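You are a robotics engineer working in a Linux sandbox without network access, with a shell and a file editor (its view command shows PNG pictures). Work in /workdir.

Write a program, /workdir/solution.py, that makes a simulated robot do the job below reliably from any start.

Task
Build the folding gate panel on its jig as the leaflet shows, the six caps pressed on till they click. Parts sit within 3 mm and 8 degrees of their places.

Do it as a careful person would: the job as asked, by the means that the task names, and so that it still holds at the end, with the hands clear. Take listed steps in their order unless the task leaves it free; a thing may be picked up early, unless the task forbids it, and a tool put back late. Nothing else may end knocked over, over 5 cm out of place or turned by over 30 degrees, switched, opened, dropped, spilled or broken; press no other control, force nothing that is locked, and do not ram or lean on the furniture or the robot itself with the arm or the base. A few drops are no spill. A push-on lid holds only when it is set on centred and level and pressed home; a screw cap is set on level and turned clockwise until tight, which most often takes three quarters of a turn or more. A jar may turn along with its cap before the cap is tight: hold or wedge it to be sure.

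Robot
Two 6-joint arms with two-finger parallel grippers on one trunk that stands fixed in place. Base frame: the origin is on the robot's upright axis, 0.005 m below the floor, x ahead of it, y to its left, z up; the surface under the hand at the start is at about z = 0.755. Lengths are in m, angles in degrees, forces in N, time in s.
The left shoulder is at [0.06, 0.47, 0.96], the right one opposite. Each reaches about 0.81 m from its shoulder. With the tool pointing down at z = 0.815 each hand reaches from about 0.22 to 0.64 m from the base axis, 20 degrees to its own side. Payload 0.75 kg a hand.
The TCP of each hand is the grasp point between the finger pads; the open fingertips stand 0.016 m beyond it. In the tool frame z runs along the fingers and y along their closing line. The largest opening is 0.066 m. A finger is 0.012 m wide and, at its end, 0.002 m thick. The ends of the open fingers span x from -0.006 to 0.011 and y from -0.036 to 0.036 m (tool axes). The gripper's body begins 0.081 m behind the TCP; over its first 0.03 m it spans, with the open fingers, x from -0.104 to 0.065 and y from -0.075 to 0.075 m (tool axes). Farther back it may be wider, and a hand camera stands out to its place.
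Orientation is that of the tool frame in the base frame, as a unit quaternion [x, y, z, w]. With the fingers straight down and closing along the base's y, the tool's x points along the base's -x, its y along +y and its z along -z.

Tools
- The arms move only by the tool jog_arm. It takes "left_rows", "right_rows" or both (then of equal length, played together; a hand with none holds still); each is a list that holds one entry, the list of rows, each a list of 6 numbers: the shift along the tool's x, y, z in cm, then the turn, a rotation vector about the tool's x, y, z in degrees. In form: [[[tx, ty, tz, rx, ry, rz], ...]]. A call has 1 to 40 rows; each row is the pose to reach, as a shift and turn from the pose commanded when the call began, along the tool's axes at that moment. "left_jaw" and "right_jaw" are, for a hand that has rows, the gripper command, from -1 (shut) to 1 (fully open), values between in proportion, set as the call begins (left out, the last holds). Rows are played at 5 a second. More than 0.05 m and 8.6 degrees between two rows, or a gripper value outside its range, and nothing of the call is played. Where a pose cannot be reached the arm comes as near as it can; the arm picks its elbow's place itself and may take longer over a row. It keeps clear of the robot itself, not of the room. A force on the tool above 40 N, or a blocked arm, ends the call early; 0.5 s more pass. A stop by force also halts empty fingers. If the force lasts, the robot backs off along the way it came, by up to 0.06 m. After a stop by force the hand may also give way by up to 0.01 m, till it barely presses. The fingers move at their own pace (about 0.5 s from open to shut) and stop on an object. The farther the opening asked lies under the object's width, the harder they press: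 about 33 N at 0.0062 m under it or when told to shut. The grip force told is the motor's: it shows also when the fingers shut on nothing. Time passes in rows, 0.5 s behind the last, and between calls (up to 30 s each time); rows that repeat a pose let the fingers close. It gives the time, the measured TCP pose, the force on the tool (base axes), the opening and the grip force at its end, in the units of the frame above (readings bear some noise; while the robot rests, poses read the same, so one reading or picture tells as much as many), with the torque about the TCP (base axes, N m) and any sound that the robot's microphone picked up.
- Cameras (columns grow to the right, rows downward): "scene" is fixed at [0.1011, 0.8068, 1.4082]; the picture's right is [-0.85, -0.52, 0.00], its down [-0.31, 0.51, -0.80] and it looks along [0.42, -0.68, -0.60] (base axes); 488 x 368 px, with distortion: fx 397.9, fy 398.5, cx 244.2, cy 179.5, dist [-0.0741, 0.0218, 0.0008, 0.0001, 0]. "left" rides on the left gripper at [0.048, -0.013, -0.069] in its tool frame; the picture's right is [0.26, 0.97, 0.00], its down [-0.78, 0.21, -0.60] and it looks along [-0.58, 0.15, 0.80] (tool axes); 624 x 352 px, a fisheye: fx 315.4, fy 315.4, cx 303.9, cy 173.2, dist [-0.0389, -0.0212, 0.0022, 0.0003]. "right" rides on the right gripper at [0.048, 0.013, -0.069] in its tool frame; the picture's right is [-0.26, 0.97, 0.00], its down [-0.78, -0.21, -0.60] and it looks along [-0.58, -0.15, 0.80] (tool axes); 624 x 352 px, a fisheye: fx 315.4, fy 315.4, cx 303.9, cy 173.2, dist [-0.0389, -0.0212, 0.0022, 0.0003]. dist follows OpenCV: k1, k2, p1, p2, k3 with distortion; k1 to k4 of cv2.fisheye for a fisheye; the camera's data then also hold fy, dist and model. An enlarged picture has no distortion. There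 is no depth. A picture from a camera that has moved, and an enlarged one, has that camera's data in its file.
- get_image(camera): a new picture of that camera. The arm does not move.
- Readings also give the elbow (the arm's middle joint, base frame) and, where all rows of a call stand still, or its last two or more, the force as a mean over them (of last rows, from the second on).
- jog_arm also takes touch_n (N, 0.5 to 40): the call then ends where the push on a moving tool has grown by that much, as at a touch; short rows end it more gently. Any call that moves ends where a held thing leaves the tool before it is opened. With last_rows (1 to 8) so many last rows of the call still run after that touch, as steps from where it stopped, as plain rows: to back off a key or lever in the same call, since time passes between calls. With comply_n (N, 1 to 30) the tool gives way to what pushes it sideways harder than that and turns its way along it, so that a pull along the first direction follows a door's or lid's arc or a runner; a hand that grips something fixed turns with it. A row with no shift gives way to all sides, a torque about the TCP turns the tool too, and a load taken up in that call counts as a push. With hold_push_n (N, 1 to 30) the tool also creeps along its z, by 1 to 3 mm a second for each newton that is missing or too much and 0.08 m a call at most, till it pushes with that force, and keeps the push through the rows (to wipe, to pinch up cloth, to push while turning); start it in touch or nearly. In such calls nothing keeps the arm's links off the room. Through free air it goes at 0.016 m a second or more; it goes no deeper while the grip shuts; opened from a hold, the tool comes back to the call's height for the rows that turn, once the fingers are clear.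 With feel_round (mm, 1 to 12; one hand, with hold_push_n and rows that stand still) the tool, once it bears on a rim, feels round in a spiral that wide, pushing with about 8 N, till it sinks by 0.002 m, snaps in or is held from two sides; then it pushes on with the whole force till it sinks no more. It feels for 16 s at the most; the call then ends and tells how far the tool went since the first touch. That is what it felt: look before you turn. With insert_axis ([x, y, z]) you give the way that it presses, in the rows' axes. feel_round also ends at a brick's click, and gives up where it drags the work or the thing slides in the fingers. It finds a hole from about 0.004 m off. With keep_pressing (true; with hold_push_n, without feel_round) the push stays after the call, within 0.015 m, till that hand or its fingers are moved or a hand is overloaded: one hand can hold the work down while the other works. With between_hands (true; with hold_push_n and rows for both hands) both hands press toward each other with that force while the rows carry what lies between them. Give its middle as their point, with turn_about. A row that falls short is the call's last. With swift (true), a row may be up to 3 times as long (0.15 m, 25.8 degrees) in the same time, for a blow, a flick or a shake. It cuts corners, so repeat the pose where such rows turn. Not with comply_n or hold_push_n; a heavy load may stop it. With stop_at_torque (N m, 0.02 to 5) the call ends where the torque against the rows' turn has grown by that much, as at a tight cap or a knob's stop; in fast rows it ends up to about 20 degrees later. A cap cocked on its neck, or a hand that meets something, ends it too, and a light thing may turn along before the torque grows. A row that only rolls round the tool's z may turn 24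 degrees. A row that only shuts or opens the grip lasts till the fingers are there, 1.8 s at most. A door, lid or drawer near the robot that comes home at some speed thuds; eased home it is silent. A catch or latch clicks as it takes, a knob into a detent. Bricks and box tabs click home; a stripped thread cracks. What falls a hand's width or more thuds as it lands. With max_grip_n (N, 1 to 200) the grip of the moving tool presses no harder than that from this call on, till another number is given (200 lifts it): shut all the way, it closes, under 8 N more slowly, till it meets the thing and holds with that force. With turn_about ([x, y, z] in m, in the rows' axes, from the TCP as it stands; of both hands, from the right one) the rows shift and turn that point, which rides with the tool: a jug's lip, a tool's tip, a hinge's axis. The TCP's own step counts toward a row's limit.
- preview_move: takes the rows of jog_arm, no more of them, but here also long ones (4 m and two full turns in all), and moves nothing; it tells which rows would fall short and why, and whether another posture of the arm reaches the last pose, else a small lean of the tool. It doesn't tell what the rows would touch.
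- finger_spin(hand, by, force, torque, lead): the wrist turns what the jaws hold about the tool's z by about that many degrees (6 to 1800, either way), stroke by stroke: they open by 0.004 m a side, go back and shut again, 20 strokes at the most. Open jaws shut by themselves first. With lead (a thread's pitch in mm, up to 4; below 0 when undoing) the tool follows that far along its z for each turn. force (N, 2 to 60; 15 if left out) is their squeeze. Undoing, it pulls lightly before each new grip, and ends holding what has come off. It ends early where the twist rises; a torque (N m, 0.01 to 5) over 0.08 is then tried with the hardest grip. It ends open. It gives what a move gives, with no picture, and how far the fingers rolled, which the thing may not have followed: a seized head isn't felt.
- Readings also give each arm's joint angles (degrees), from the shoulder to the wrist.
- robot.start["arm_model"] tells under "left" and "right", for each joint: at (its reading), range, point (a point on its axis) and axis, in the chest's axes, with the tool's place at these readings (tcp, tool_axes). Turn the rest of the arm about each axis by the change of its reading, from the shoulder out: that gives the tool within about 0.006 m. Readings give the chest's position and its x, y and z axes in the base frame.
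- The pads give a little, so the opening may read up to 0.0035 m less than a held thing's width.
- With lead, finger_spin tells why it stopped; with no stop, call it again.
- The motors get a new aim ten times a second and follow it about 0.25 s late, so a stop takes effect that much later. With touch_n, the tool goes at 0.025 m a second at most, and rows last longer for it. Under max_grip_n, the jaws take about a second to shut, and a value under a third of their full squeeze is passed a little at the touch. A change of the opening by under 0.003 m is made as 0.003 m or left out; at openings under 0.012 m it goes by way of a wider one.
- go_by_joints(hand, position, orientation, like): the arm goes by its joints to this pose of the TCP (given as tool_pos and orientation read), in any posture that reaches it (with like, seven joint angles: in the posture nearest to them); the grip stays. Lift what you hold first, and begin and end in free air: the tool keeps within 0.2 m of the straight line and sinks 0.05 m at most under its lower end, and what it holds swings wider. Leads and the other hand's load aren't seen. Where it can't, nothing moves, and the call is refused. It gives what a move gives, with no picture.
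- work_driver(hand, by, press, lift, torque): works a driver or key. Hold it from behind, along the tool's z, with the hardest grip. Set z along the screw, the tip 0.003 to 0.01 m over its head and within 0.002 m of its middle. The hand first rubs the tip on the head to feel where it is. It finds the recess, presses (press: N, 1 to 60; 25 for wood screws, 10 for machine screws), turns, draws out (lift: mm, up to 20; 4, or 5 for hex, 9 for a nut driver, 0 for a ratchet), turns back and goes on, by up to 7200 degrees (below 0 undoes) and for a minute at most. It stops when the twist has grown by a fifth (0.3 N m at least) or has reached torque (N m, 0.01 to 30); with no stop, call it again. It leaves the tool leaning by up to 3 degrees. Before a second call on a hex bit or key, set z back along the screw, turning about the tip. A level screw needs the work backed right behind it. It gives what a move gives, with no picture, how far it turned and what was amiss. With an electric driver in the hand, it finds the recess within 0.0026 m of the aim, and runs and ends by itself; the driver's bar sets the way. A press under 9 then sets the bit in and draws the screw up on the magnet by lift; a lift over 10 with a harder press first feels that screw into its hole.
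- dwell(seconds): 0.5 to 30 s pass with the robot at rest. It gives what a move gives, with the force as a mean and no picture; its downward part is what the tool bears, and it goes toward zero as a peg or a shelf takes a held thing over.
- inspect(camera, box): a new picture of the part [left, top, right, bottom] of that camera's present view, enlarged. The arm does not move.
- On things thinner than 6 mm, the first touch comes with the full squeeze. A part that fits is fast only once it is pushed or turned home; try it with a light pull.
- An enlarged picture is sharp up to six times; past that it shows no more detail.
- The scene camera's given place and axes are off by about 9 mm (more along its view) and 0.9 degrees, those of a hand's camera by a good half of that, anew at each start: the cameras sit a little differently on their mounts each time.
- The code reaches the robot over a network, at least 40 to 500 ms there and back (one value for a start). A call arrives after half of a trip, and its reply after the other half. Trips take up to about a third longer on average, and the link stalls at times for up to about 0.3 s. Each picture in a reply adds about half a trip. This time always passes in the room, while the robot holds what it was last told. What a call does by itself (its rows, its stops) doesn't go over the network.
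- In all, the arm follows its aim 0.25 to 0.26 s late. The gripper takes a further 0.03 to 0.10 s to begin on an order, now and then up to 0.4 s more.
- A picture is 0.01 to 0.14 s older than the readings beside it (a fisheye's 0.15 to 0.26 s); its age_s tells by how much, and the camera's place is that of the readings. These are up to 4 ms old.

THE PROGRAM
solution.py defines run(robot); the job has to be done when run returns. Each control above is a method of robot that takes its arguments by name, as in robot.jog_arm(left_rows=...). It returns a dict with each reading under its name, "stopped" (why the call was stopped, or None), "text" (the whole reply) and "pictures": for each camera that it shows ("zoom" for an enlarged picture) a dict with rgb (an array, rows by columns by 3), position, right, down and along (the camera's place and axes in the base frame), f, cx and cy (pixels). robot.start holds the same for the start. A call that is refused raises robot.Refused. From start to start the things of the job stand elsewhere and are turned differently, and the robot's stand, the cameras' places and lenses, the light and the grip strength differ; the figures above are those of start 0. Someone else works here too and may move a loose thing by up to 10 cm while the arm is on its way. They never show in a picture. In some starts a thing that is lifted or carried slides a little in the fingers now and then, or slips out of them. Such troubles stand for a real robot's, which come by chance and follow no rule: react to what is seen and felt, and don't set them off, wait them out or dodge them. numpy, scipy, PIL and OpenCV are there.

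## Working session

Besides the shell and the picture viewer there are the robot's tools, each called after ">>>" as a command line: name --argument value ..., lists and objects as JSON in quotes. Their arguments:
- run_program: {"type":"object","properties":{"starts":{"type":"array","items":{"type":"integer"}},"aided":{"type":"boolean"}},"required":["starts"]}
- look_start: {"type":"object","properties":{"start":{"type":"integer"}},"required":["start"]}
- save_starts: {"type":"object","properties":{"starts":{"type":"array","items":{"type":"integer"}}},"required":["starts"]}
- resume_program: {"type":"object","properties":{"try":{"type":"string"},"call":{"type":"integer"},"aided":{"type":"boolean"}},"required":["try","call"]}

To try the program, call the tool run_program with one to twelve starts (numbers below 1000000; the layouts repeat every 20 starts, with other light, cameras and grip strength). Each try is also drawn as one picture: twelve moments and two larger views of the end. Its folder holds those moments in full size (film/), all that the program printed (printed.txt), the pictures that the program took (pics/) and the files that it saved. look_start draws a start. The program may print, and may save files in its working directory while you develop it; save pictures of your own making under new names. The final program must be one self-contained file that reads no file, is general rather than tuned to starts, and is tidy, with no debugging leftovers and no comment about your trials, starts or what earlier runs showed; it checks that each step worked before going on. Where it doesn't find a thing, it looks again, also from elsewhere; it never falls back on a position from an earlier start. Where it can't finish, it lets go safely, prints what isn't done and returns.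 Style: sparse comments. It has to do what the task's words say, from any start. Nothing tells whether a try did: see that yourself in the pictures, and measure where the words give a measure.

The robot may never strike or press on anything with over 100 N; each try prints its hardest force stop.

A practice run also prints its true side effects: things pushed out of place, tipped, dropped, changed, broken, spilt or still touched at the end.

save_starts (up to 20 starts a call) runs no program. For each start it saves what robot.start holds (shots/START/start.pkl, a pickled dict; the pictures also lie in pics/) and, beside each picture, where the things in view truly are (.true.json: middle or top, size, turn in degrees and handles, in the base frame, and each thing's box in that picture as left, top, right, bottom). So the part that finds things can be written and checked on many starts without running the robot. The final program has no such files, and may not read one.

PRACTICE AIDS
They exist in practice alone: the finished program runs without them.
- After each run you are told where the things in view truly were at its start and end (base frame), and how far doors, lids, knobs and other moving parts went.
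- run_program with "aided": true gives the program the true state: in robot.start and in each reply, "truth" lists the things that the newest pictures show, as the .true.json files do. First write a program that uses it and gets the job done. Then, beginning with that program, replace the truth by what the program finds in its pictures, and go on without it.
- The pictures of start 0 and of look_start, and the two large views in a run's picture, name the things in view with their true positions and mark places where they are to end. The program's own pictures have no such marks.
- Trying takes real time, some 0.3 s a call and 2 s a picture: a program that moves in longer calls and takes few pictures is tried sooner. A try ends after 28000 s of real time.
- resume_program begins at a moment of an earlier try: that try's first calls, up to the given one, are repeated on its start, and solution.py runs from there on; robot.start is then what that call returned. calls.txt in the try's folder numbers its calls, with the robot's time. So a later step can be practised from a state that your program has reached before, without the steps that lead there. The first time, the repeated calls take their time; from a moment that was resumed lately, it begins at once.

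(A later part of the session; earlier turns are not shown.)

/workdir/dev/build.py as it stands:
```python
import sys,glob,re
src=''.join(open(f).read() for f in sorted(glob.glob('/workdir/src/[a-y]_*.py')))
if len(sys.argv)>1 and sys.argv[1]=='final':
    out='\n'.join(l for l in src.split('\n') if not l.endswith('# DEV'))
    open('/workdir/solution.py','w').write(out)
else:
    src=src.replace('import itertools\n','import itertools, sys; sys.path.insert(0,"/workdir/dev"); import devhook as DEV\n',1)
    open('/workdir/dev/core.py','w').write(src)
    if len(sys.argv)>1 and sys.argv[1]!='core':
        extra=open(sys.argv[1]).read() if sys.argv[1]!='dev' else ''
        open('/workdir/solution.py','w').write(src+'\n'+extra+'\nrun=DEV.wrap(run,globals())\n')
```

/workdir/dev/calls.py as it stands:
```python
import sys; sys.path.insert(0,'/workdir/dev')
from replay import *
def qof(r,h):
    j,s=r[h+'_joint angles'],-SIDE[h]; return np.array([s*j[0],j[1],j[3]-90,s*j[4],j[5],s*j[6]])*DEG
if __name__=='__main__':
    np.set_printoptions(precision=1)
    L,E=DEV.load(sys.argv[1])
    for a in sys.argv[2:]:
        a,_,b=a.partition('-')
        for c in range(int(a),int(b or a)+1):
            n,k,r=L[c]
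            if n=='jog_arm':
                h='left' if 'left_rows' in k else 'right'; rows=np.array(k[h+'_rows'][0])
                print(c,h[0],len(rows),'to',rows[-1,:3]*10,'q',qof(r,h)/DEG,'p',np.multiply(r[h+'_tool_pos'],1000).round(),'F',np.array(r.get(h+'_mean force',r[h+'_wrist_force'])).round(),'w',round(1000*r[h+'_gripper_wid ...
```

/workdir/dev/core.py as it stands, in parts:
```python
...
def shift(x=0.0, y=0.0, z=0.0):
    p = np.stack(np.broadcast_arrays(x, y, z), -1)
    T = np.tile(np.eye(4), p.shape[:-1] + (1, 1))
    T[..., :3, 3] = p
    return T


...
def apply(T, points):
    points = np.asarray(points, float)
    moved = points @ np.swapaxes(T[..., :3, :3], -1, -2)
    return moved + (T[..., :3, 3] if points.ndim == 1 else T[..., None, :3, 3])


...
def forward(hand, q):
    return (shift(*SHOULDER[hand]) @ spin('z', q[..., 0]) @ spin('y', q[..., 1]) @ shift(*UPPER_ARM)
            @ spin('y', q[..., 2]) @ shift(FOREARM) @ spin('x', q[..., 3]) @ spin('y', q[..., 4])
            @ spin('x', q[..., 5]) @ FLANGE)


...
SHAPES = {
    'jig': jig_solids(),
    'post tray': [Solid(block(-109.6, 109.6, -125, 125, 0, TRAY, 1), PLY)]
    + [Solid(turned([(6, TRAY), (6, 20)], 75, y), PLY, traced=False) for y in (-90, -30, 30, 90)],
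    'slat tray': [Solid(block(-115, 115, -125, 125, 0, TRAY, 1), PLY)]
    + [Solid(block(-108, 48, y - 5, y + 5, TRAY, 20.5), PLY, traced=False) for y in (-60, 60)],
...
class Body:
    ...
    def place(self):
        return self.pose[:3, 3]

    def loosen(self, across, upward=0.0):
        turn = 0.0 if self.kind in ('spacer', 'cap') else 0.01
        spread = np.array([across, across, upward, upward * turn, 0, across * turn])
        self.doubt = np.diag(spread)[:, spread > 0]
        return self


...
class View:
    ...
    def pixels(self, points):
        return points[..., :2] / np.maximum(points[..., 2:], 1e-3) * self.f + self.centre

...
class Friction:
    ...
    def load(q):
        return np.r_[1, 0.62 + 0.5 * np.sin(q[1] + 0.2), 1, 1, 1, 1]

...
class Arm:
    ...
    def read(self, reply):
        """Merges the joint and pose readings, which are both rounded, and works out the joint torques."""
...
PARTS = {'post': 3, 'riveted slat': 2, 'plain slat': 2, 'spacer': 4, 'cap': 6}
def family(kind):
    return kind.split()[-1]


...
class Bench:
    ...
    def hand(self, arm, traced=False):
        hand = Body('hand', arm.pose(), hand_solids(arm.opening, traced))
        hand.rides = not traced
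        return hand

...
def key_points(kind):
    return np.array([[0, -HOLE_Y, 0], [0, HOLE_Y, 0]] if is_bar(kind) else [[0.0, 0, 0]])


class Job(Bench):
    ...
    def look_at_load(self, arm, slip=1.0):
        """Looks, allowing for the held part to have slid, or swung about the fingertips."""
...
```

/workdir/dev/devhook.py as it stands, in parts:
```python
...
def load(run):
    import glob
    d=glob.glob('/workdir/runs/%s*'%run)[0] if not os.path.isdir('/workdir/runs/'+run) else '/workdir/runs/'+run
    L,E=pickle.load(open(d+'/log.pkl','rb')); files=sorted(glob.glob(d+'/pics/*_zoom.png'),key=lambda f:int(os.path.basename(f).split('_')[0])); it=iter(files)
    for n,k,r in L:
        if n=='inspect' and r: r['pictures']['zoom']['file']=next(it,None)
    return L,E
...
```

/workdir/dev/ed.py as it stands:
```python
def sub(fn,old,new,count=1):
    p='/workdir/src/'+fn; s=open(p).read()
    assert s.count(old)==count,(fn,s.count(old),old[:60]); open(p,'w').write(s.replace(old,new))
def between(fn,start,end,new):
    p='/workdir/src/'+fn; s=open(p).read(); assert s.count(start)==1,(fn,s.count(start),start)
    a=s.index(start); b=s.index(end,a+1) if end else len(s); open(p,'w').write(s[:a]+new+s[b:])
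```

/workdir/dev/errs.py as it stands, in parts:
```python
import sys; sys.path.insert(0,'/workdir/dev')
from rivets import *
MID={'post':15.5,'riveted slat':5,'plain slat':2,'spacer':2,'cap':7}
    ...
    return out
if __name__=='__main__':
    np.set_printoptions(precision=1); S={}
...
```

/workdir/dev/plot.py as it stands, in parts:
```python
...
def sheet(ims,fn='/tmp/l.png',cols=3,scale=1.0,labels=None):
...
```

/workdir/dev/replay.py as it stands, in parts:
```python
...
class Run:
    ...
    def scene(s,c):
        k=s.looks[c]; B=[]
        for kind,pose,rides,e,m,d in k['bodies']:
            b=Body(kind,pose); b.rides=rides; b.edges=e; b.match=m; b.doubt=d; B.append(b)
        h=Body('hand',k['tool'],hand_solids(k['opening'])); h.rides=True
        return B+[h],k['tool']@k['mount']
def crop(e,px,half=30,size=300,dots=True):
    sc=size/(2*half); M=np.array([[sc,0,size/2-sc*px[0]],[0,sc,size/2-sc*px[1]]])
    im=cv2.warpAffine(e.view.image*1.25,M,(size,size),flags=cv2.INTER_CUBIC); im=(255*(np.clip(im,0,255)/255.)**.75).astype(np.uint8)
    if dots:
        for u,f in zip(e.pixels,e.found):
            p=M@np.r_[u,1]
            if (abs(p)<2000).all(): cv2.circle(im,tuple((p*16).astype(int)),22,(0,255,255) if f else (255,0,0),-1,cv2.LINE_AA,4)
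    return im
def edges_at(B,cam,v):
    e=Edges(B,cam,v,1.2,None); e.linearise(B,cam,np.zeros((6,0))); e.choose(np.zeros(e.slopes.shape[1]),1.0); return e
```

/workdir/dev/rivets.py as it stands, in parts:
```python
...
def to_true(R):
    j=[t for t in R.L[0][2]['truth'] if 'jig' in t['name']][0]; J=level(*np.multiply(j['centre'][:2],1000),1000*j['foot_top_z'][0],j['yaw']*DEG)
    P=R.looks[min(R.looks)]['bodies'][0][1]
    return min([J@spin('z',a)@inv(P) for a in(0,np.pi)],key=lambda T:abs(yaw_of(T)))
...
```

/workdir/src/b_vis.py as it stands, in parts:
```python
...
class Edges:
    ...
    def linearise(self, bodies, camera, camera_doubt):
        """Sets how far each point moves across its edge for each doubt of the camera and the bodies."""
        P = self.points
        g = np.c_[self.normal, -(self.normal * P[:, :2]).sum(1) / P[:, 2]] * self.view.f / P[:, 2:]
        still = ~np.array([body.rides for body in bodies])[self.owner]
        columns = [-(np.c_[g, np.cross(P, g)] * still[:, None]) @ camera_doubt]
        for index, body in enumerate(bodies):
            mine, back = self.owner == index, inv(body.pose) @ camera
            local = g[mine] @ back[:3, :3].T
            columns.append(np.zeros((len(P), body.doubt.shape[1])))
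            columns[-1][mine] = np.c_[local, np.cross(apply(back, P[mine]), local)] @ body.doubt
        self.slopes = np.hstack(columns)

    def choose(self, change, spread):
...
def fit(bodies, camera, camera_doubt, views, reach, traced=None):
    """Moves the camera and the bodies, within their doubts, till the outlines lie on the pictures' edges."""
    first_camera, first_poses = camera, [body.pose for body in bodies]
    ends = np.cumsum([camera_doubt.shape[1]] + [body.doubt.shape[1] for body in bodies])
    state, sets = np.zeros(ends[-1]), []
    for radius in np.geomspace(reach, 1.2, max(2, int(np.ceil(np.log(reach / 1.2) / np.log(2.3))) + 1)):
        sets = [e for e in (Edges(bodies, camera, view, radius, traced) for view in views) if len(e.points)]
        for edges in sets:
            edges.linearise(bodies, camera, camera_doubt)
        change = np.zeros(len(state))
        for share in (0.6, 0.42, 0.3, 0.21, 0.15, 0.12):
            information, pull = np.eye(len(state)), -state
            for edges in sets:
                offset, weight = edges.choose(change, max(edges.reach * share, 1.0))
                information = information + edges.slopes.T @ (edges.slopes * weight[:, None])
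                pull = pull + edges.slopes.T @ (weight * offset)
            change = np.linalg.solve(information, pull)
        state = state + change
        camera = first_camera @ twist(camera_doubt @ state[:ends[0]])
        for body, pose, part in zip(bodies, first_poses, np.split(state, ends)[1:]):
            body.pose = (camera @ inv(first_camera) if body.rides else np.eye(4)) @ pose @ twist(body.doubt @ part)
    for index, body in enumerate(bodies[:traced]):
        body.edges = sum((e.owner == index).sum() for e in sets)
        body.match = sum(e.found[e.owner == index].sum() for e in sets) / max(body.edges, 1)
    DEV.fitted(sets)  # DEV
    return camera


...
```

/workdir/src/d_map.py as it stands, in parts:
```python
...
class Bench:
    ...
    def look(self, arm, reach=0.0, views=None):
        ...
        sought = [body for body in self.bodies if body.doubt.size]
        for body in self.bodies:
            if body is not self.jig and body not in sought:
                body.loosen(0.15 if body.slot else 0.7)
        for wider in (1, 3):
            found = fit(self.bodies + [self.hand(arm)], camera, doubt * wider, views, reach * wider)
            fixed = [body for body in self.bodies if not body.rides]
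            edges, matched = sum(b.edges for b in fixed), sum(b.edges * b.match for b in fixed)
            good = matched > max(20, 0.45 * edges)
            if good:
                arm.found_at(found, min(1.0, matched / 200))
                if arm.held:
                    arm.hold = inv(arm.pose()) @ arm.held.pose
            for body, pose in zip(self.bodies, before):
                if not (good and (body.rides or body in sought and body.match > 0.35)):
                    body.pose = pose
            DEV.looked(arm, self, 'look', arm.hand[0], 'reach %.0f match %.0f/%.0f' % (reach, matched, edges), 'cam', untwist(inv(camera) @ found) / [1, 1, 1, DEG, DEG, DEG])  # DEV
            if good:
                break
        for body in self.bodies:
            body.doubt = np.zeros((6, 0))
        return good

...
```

View /tmp/l.png

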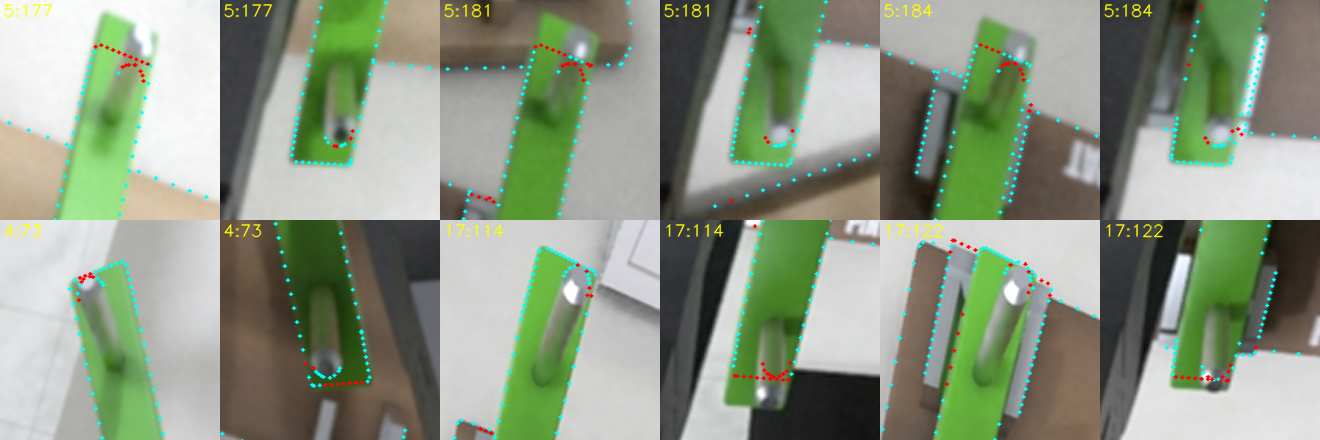

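```bash
cd /workdir && cat > dev/holds.py <<'E'
import os; os.environ['OMP_NUM_THREADS']=os.environ['OPENBLAS_NUM_THREADS']='1'
import sys; sys.path.insert(0,'/workdir/dev')
from errs import *
from calls import qof
class FArm:
    def __init__(s): s.held=None
    def at(s,R,c): k=R.looks[c]; s.tool=k['tool']; s.mount=k['mount']; s.opening=k['opening']; s.hand=k['hand']; s.v=R.views(c); s.q=k['q']; s.white=k['white']; return s
    def pose(s): return s.tool
    def views(s,*b): return s.v
    def camera_doubt(s): return np.diag([.7,.7,.7,.002,.002,.002])
    def found_at(s,cam,t): s.tool=cam@inv(s.mount)
def picks(R):
    cs=sorted(R.looks); cur=None
    for p,c in zip(cs,cs[1:]):
        ride=[i for i,b in enumerate(R.looks[c]['bodies']) if b[2]]
        if ride and cur: cur[2].append(c)
        elif ride:
            k=R.looks[p]; h=k['hand']; g=[i for i in range(p,c) if R.L[i][1].get(h+'_jaw')==-1][0]
            tool=k['tool']@inv(forward(h,k['q']))@forward(h,qof(R.L[g-1][2],h)); b=k['bodies'][ride[0]]; cur=[b[0],inv(tool)@b[1],[c]]
        elif cur: yield cur; cur=None
    if cur: yield cur
def job_at(R,c):
    B,cam=R.scene(c); j=Job.__new__(Job); j.bodies=[x.loosen(0) for x in B[:-1]]; j.jig=B[0]
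    for b in j.bodies:
        if b.kind in PARTS and not b.rides and norm(b.place-j.jig.place)<160: b.slot=1
    return j
def one(run):
    cv2.setNumThreads(0); R=Run(run); M=to_true(R); out=[]; DEV.say=lambda *a:None; rng=np.random.default_rng(1)
    for kind,hold,cs in picks(R):
        if family(kind) not in KINDS: continue
        arm=FArm(); arm.hold=hold@shift(0,SLIP*rng.choice([-1,1]),0)
        for n,c in enumerate(cs[:4]):
            j=job_at(R,c); arm.at(R,c); part=arm.held=[b for b in j.bodies if b.rides][0]
            T=[t for t in R.L[c][2].get('truth') or [] if t['name'].endswith(family(kind))]; t=min(T,key=lambda t:norm(np.multiply(t['centre'],1000)-apply(M,part.place)),default=None)
            if t and norm(np.multiply(t['centre'],1000)-apply(M,part.place))>25: t=None
            if t and 'slat' in kind: part.kind=t['name']; part.solids=SHAPES[part.kind]
            if t and t['tilt']>45 and kind=='cap': break
            try: j.look_at_load(arm,[2,1.5,1,1][n]); ok=1
            except Trouble: ok=0
            part.pose=arm.pose()@arm.hold
            err=[0,0,MID[part.kind]]-apply(inv(M@part.pose),np.multiply(t['centre'],1000)) if t and norm(part.place[:2]-j.jig.place[:2])<170 else np.full(3,np.nan)
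            e=edges_at(j.bodies+[j.hand(arm)],arm.pose()@arm.mount,arm.v[0]); mine=e.owner==j.bodies.index(part); y=apply(inv(arm.hold)@arm.mount,e.points[mine])[:,1]; f=e.found[mine]
            ends=min([f[s*y>(108.5 if kind=='post' else 100)].mean() for s in(-1,1) if (s*y>108.5).sum()>2],default=1)
            out.append((run,c,n,family(kind),ok,part.match,ends,err,(inv(hold)@arm.hold)[:3,3]))
    return out
if __name__=='__main__':
    import multiprocessing,glob
    KINDS=sys.argv[2].split(','); SLIP=float(sys.argv[3]) if len(sys.argv)>3 else 0
    O=sum(multiprocessing.Pool(2).map(one,sorted(os.path.basename(d) for d in glob.glob('/workdir/runs/%s*'%sys.argv[1]))),[]); pickle.dump(O,open('/tmp/holds.pkl','wb'))
    np.set_printoptions(precision=2)
    for k in KINDS:
        X=[o for o in O if o[3]==k]; e=np.array([o[7] for o in X if o[2]>=2]); s=np.array([o[8] for o in X if o[2]==2])
        print(k,len(X),'fail',sum(1-o[4] for o in X),'match',np.percentile([o[5] for o in X],[5,50]),'ends<.4: %.2f'%np.mean([o[6]<.4 for o in X]),'err',np.nanmean(e,0),np.nanstd(e,0),'slip',s.mean(0),s.std(0),['%s:%d'%(o[0][9:],o[1]) for o in X if not o[4] or norm(o[7][:2])>3][:8])
E
time python dev/holds.py 019 post,slat,spacer,cap
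```

```text
post 185 fail 0 match [0.79 0.92] ends<.4: 0.16 err [ 0.09  0.27 -0.37] [0.52 1.56 1.17] slip [ 0.36  0.47 -0.91] [1.12 1.73 1.38] ['12:205', '17:114', '17:117', '17:122', '5:181', '5:184', '5:190']
slat 247 fail 0 match [0.85 0.94] ends<.4: 0.02 err [ 0.01 -0.13 -0.3 ] [0.53 0.63 0.43] slip [ 0.37  0.07 -0.34] [0.97 1.7  1.09] []
spacer 160 fail 0 match [0.76 0.92] ends<.4: 0.00 err [-0.07 -0.14  1.43] [0.67 0.84 1.11] slip [ 0.11 -0.07  0.95] [0.7  0.67 1.22] ['4:516', '4:519', '4:524']
cap 148 fail 7 match [0.7  0.93] ends<.4: 0.00 err [0.15 0.11 1.07] [0.59 0.73 0.99] slip [ 0.11 -0.02  1.11] [0.7  0.78 1.29] ['12:691', '12:695', '12:699', '17:705', '3:1110', '3:1248', '4:673']
real	1m5.995s
user	1m48.505s
sys	0m1.301s
```

```bash
cd /workdir && python - <<'E'
import sys; sys.path.insert(0,'dev')
from ed import *
sub('b_vis.py','''        self.slopes = np.hstack(columns)
''','''        # Blur and bevels make a whole outline look a little wider or narrower, which must not pass for depth.
        swelling = (self.owner[:, None] == np.arange(len(bodies))) * (0.1 + 0.06 * self.view.f / P[:, 2:])
        self.slopes = np.hstack(columns + [swelling])
''')
sub('b_vis.py','''    state, sets = np.zeros(ends[-1]), []
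''','''    state, change = np.zeros((2, ends[-1] + len(bodies)))
''')
sub('b_vis.py','''        change = np.zeros(len(state))
''','''        change[:ends[-1]] = 0
''')
sub('b_vis.py','''        state = state + change
''','''        state[:ends[-1]] += change[:ends[-1]]
''')
between('d_map.py','            good = matched >','            DEV.looked','''            good = matched > max(20, 0.45 * edges - 50)
            if good:
                arm.found_at(found, min(1.0, matched / 200))
            if arm.held and arm.held.match > 0.6:
                arm.hold = arm.mount @ inv(found) @ arm.held.pose
            for body, pose in zip(self.bodies, before):
                if not (good and body in sought and body.match > 0.35):
                    body.pose = pose
            if arm.held:
                arm.held.pose = arm.pose() @ arm.hold
''')
E
python dev/build.py; time python dev/holds.py 019 post,slat,spacer,cap
```

```text
post 185 fail 0 match [0.83 0.94] ends<.4: 0.10 err [ 0.06 -0.05  0.43] [0.47 1.25 0.79] slip [ 0.26  0.15 -0.07] [1.11 1.24 0.85] []
slat 247 fail 0 match [0.86 0.94] ends<.4: 0.02 err [ 0.01 -0.13 -0.14] [0.54 0.62 0.51] slip [ 0.36  0.06 -0.25] [0.97 1.69 1.06] []
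spacer 160 fail 0 match [0.75 0.95] ends<.4: 0.00 err [-0.08 -0.13  0.94] [0.65 0.83 0.96] slip [ 0.11 -0.05  0.35] [0.68 0.64 1.05] ['4:516', '4:519', '4:524']
cap 148 fail 3 match [0.67 0.93] ends<.4: 0.00 err [0.13 0.1  0.91] [0.61 0.72 1.12] slip [0.15 0.   0.74] [0.71 0.7  0.72] ['12:695', '12:699', '3:1110']
real	1m6.125s
user	1m48.816s
sys	0m0.956s
```

```bash
cd /workdir && python - <<'E'
import re
s=open('dev/holds.py').read()
s=s.replace("(inv(hold)@arm.hold)[:3,3]))","""(inv(hold)@arm.hold)[:3,3],
              [crop(e,e.view.pixels(p),24*e.view.f/p[2],170) for p in sorted(apply(inv(arm.mount)@arm.hold,key_points(kind)*.95+[0,0,8]),key=lambda p:p[1])] if ends<.4 or not ok else []))""")
s+="""    X=[o for o in O if o[9]]; X=X[::max(1,len(X)//8)][:8]
    if X: sheet([i for o in X for i in o[9]],cols=8,labels=['%s:%d'%(o[0][9:],o[1]) for o in X for i in o[9]])
"""
open('dev/holds.py','w').write(s)
E
python dev/holds.py 019 post; python - <<'E'
import pickle,numpy as np
O=pickle.load(open('/tmp/holds.pkl','rb')); print([(o[0][9:],o[1],o[2],round(o[6],1)) for o in O if o[6]<.4].__repr__().replace('np.float64',''))
E
grep -h "load match" runs/019*/dev.txt | sed 's/.*slip \[//; s/\]//' | awk '{m=sqrt($1*$1+$2*$2+$3*$3); if(m>4||$4>2.5||$4<-2.5) printf "(%s %s %s|%s) ",$1,$2,$3,$4}'
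```

```text
post 185 fail 0 match [0.83 0.94] ends<.4: 0.10 err [ 0.06 -0.05  0.43] [0.47 1.25 0.79] slip [ 0.26  0.15 -0.07] [1.11 1.24 0.85] []
[('10', 42, 1, (0.2)), ('10', 45, 2, (0.2)), ('10', 67, 0, (0.3)), ('10', 95, 1, (0.0)), ('10', 98, 2, (0.0)), ('10', 104, 3, (0.0)), ('10', 128, 1, (0.0)), ('10', 131, 2, (0.3)), ('10', 139, 3, (0.2)), ('10', 293, 2, (0.3)), ('10', 297, 3, (0.2)), ('15', 49, 1, (0.0)), ('15', 52, 2, (0.0)), ('15', 61, 3, (0.0)), ('5', 49, 1, (0.1)), ('5', 52, 2, (0.1)), ('8', 65, 1, (0.3)), ('8', 68, 2, (0.4))]
(0.1 0.26 -2.98|3.69) (-2.91 -2.69 2.91|1.96) (1.39 1.87 4.61|1.9) (-1.68 0. -6.05|-0.41) (0.08 0.17 -0.79|-11.82) (-0.66 -0.44 1.57|-3.98) (0.48 0.13 -1.48|-2.98) (-1. -4.51 6.69|-4.56) (1.2 6.13 -8.58|-3.25) (0.22 -0.3 -1.07|-3.62) (-0.37 -11.37 -0.65|0.35) (3.61 0.1 -2.72|-1.3) (0.03 0.64 0.16|3.72) (1.18 2.58 -3.13|1.09) (0.89 -4.41 -3.38|0.26) (-0.02 -0.21 -1.28|-2.7) (0.02 0.11 2.32|3.45) 
```

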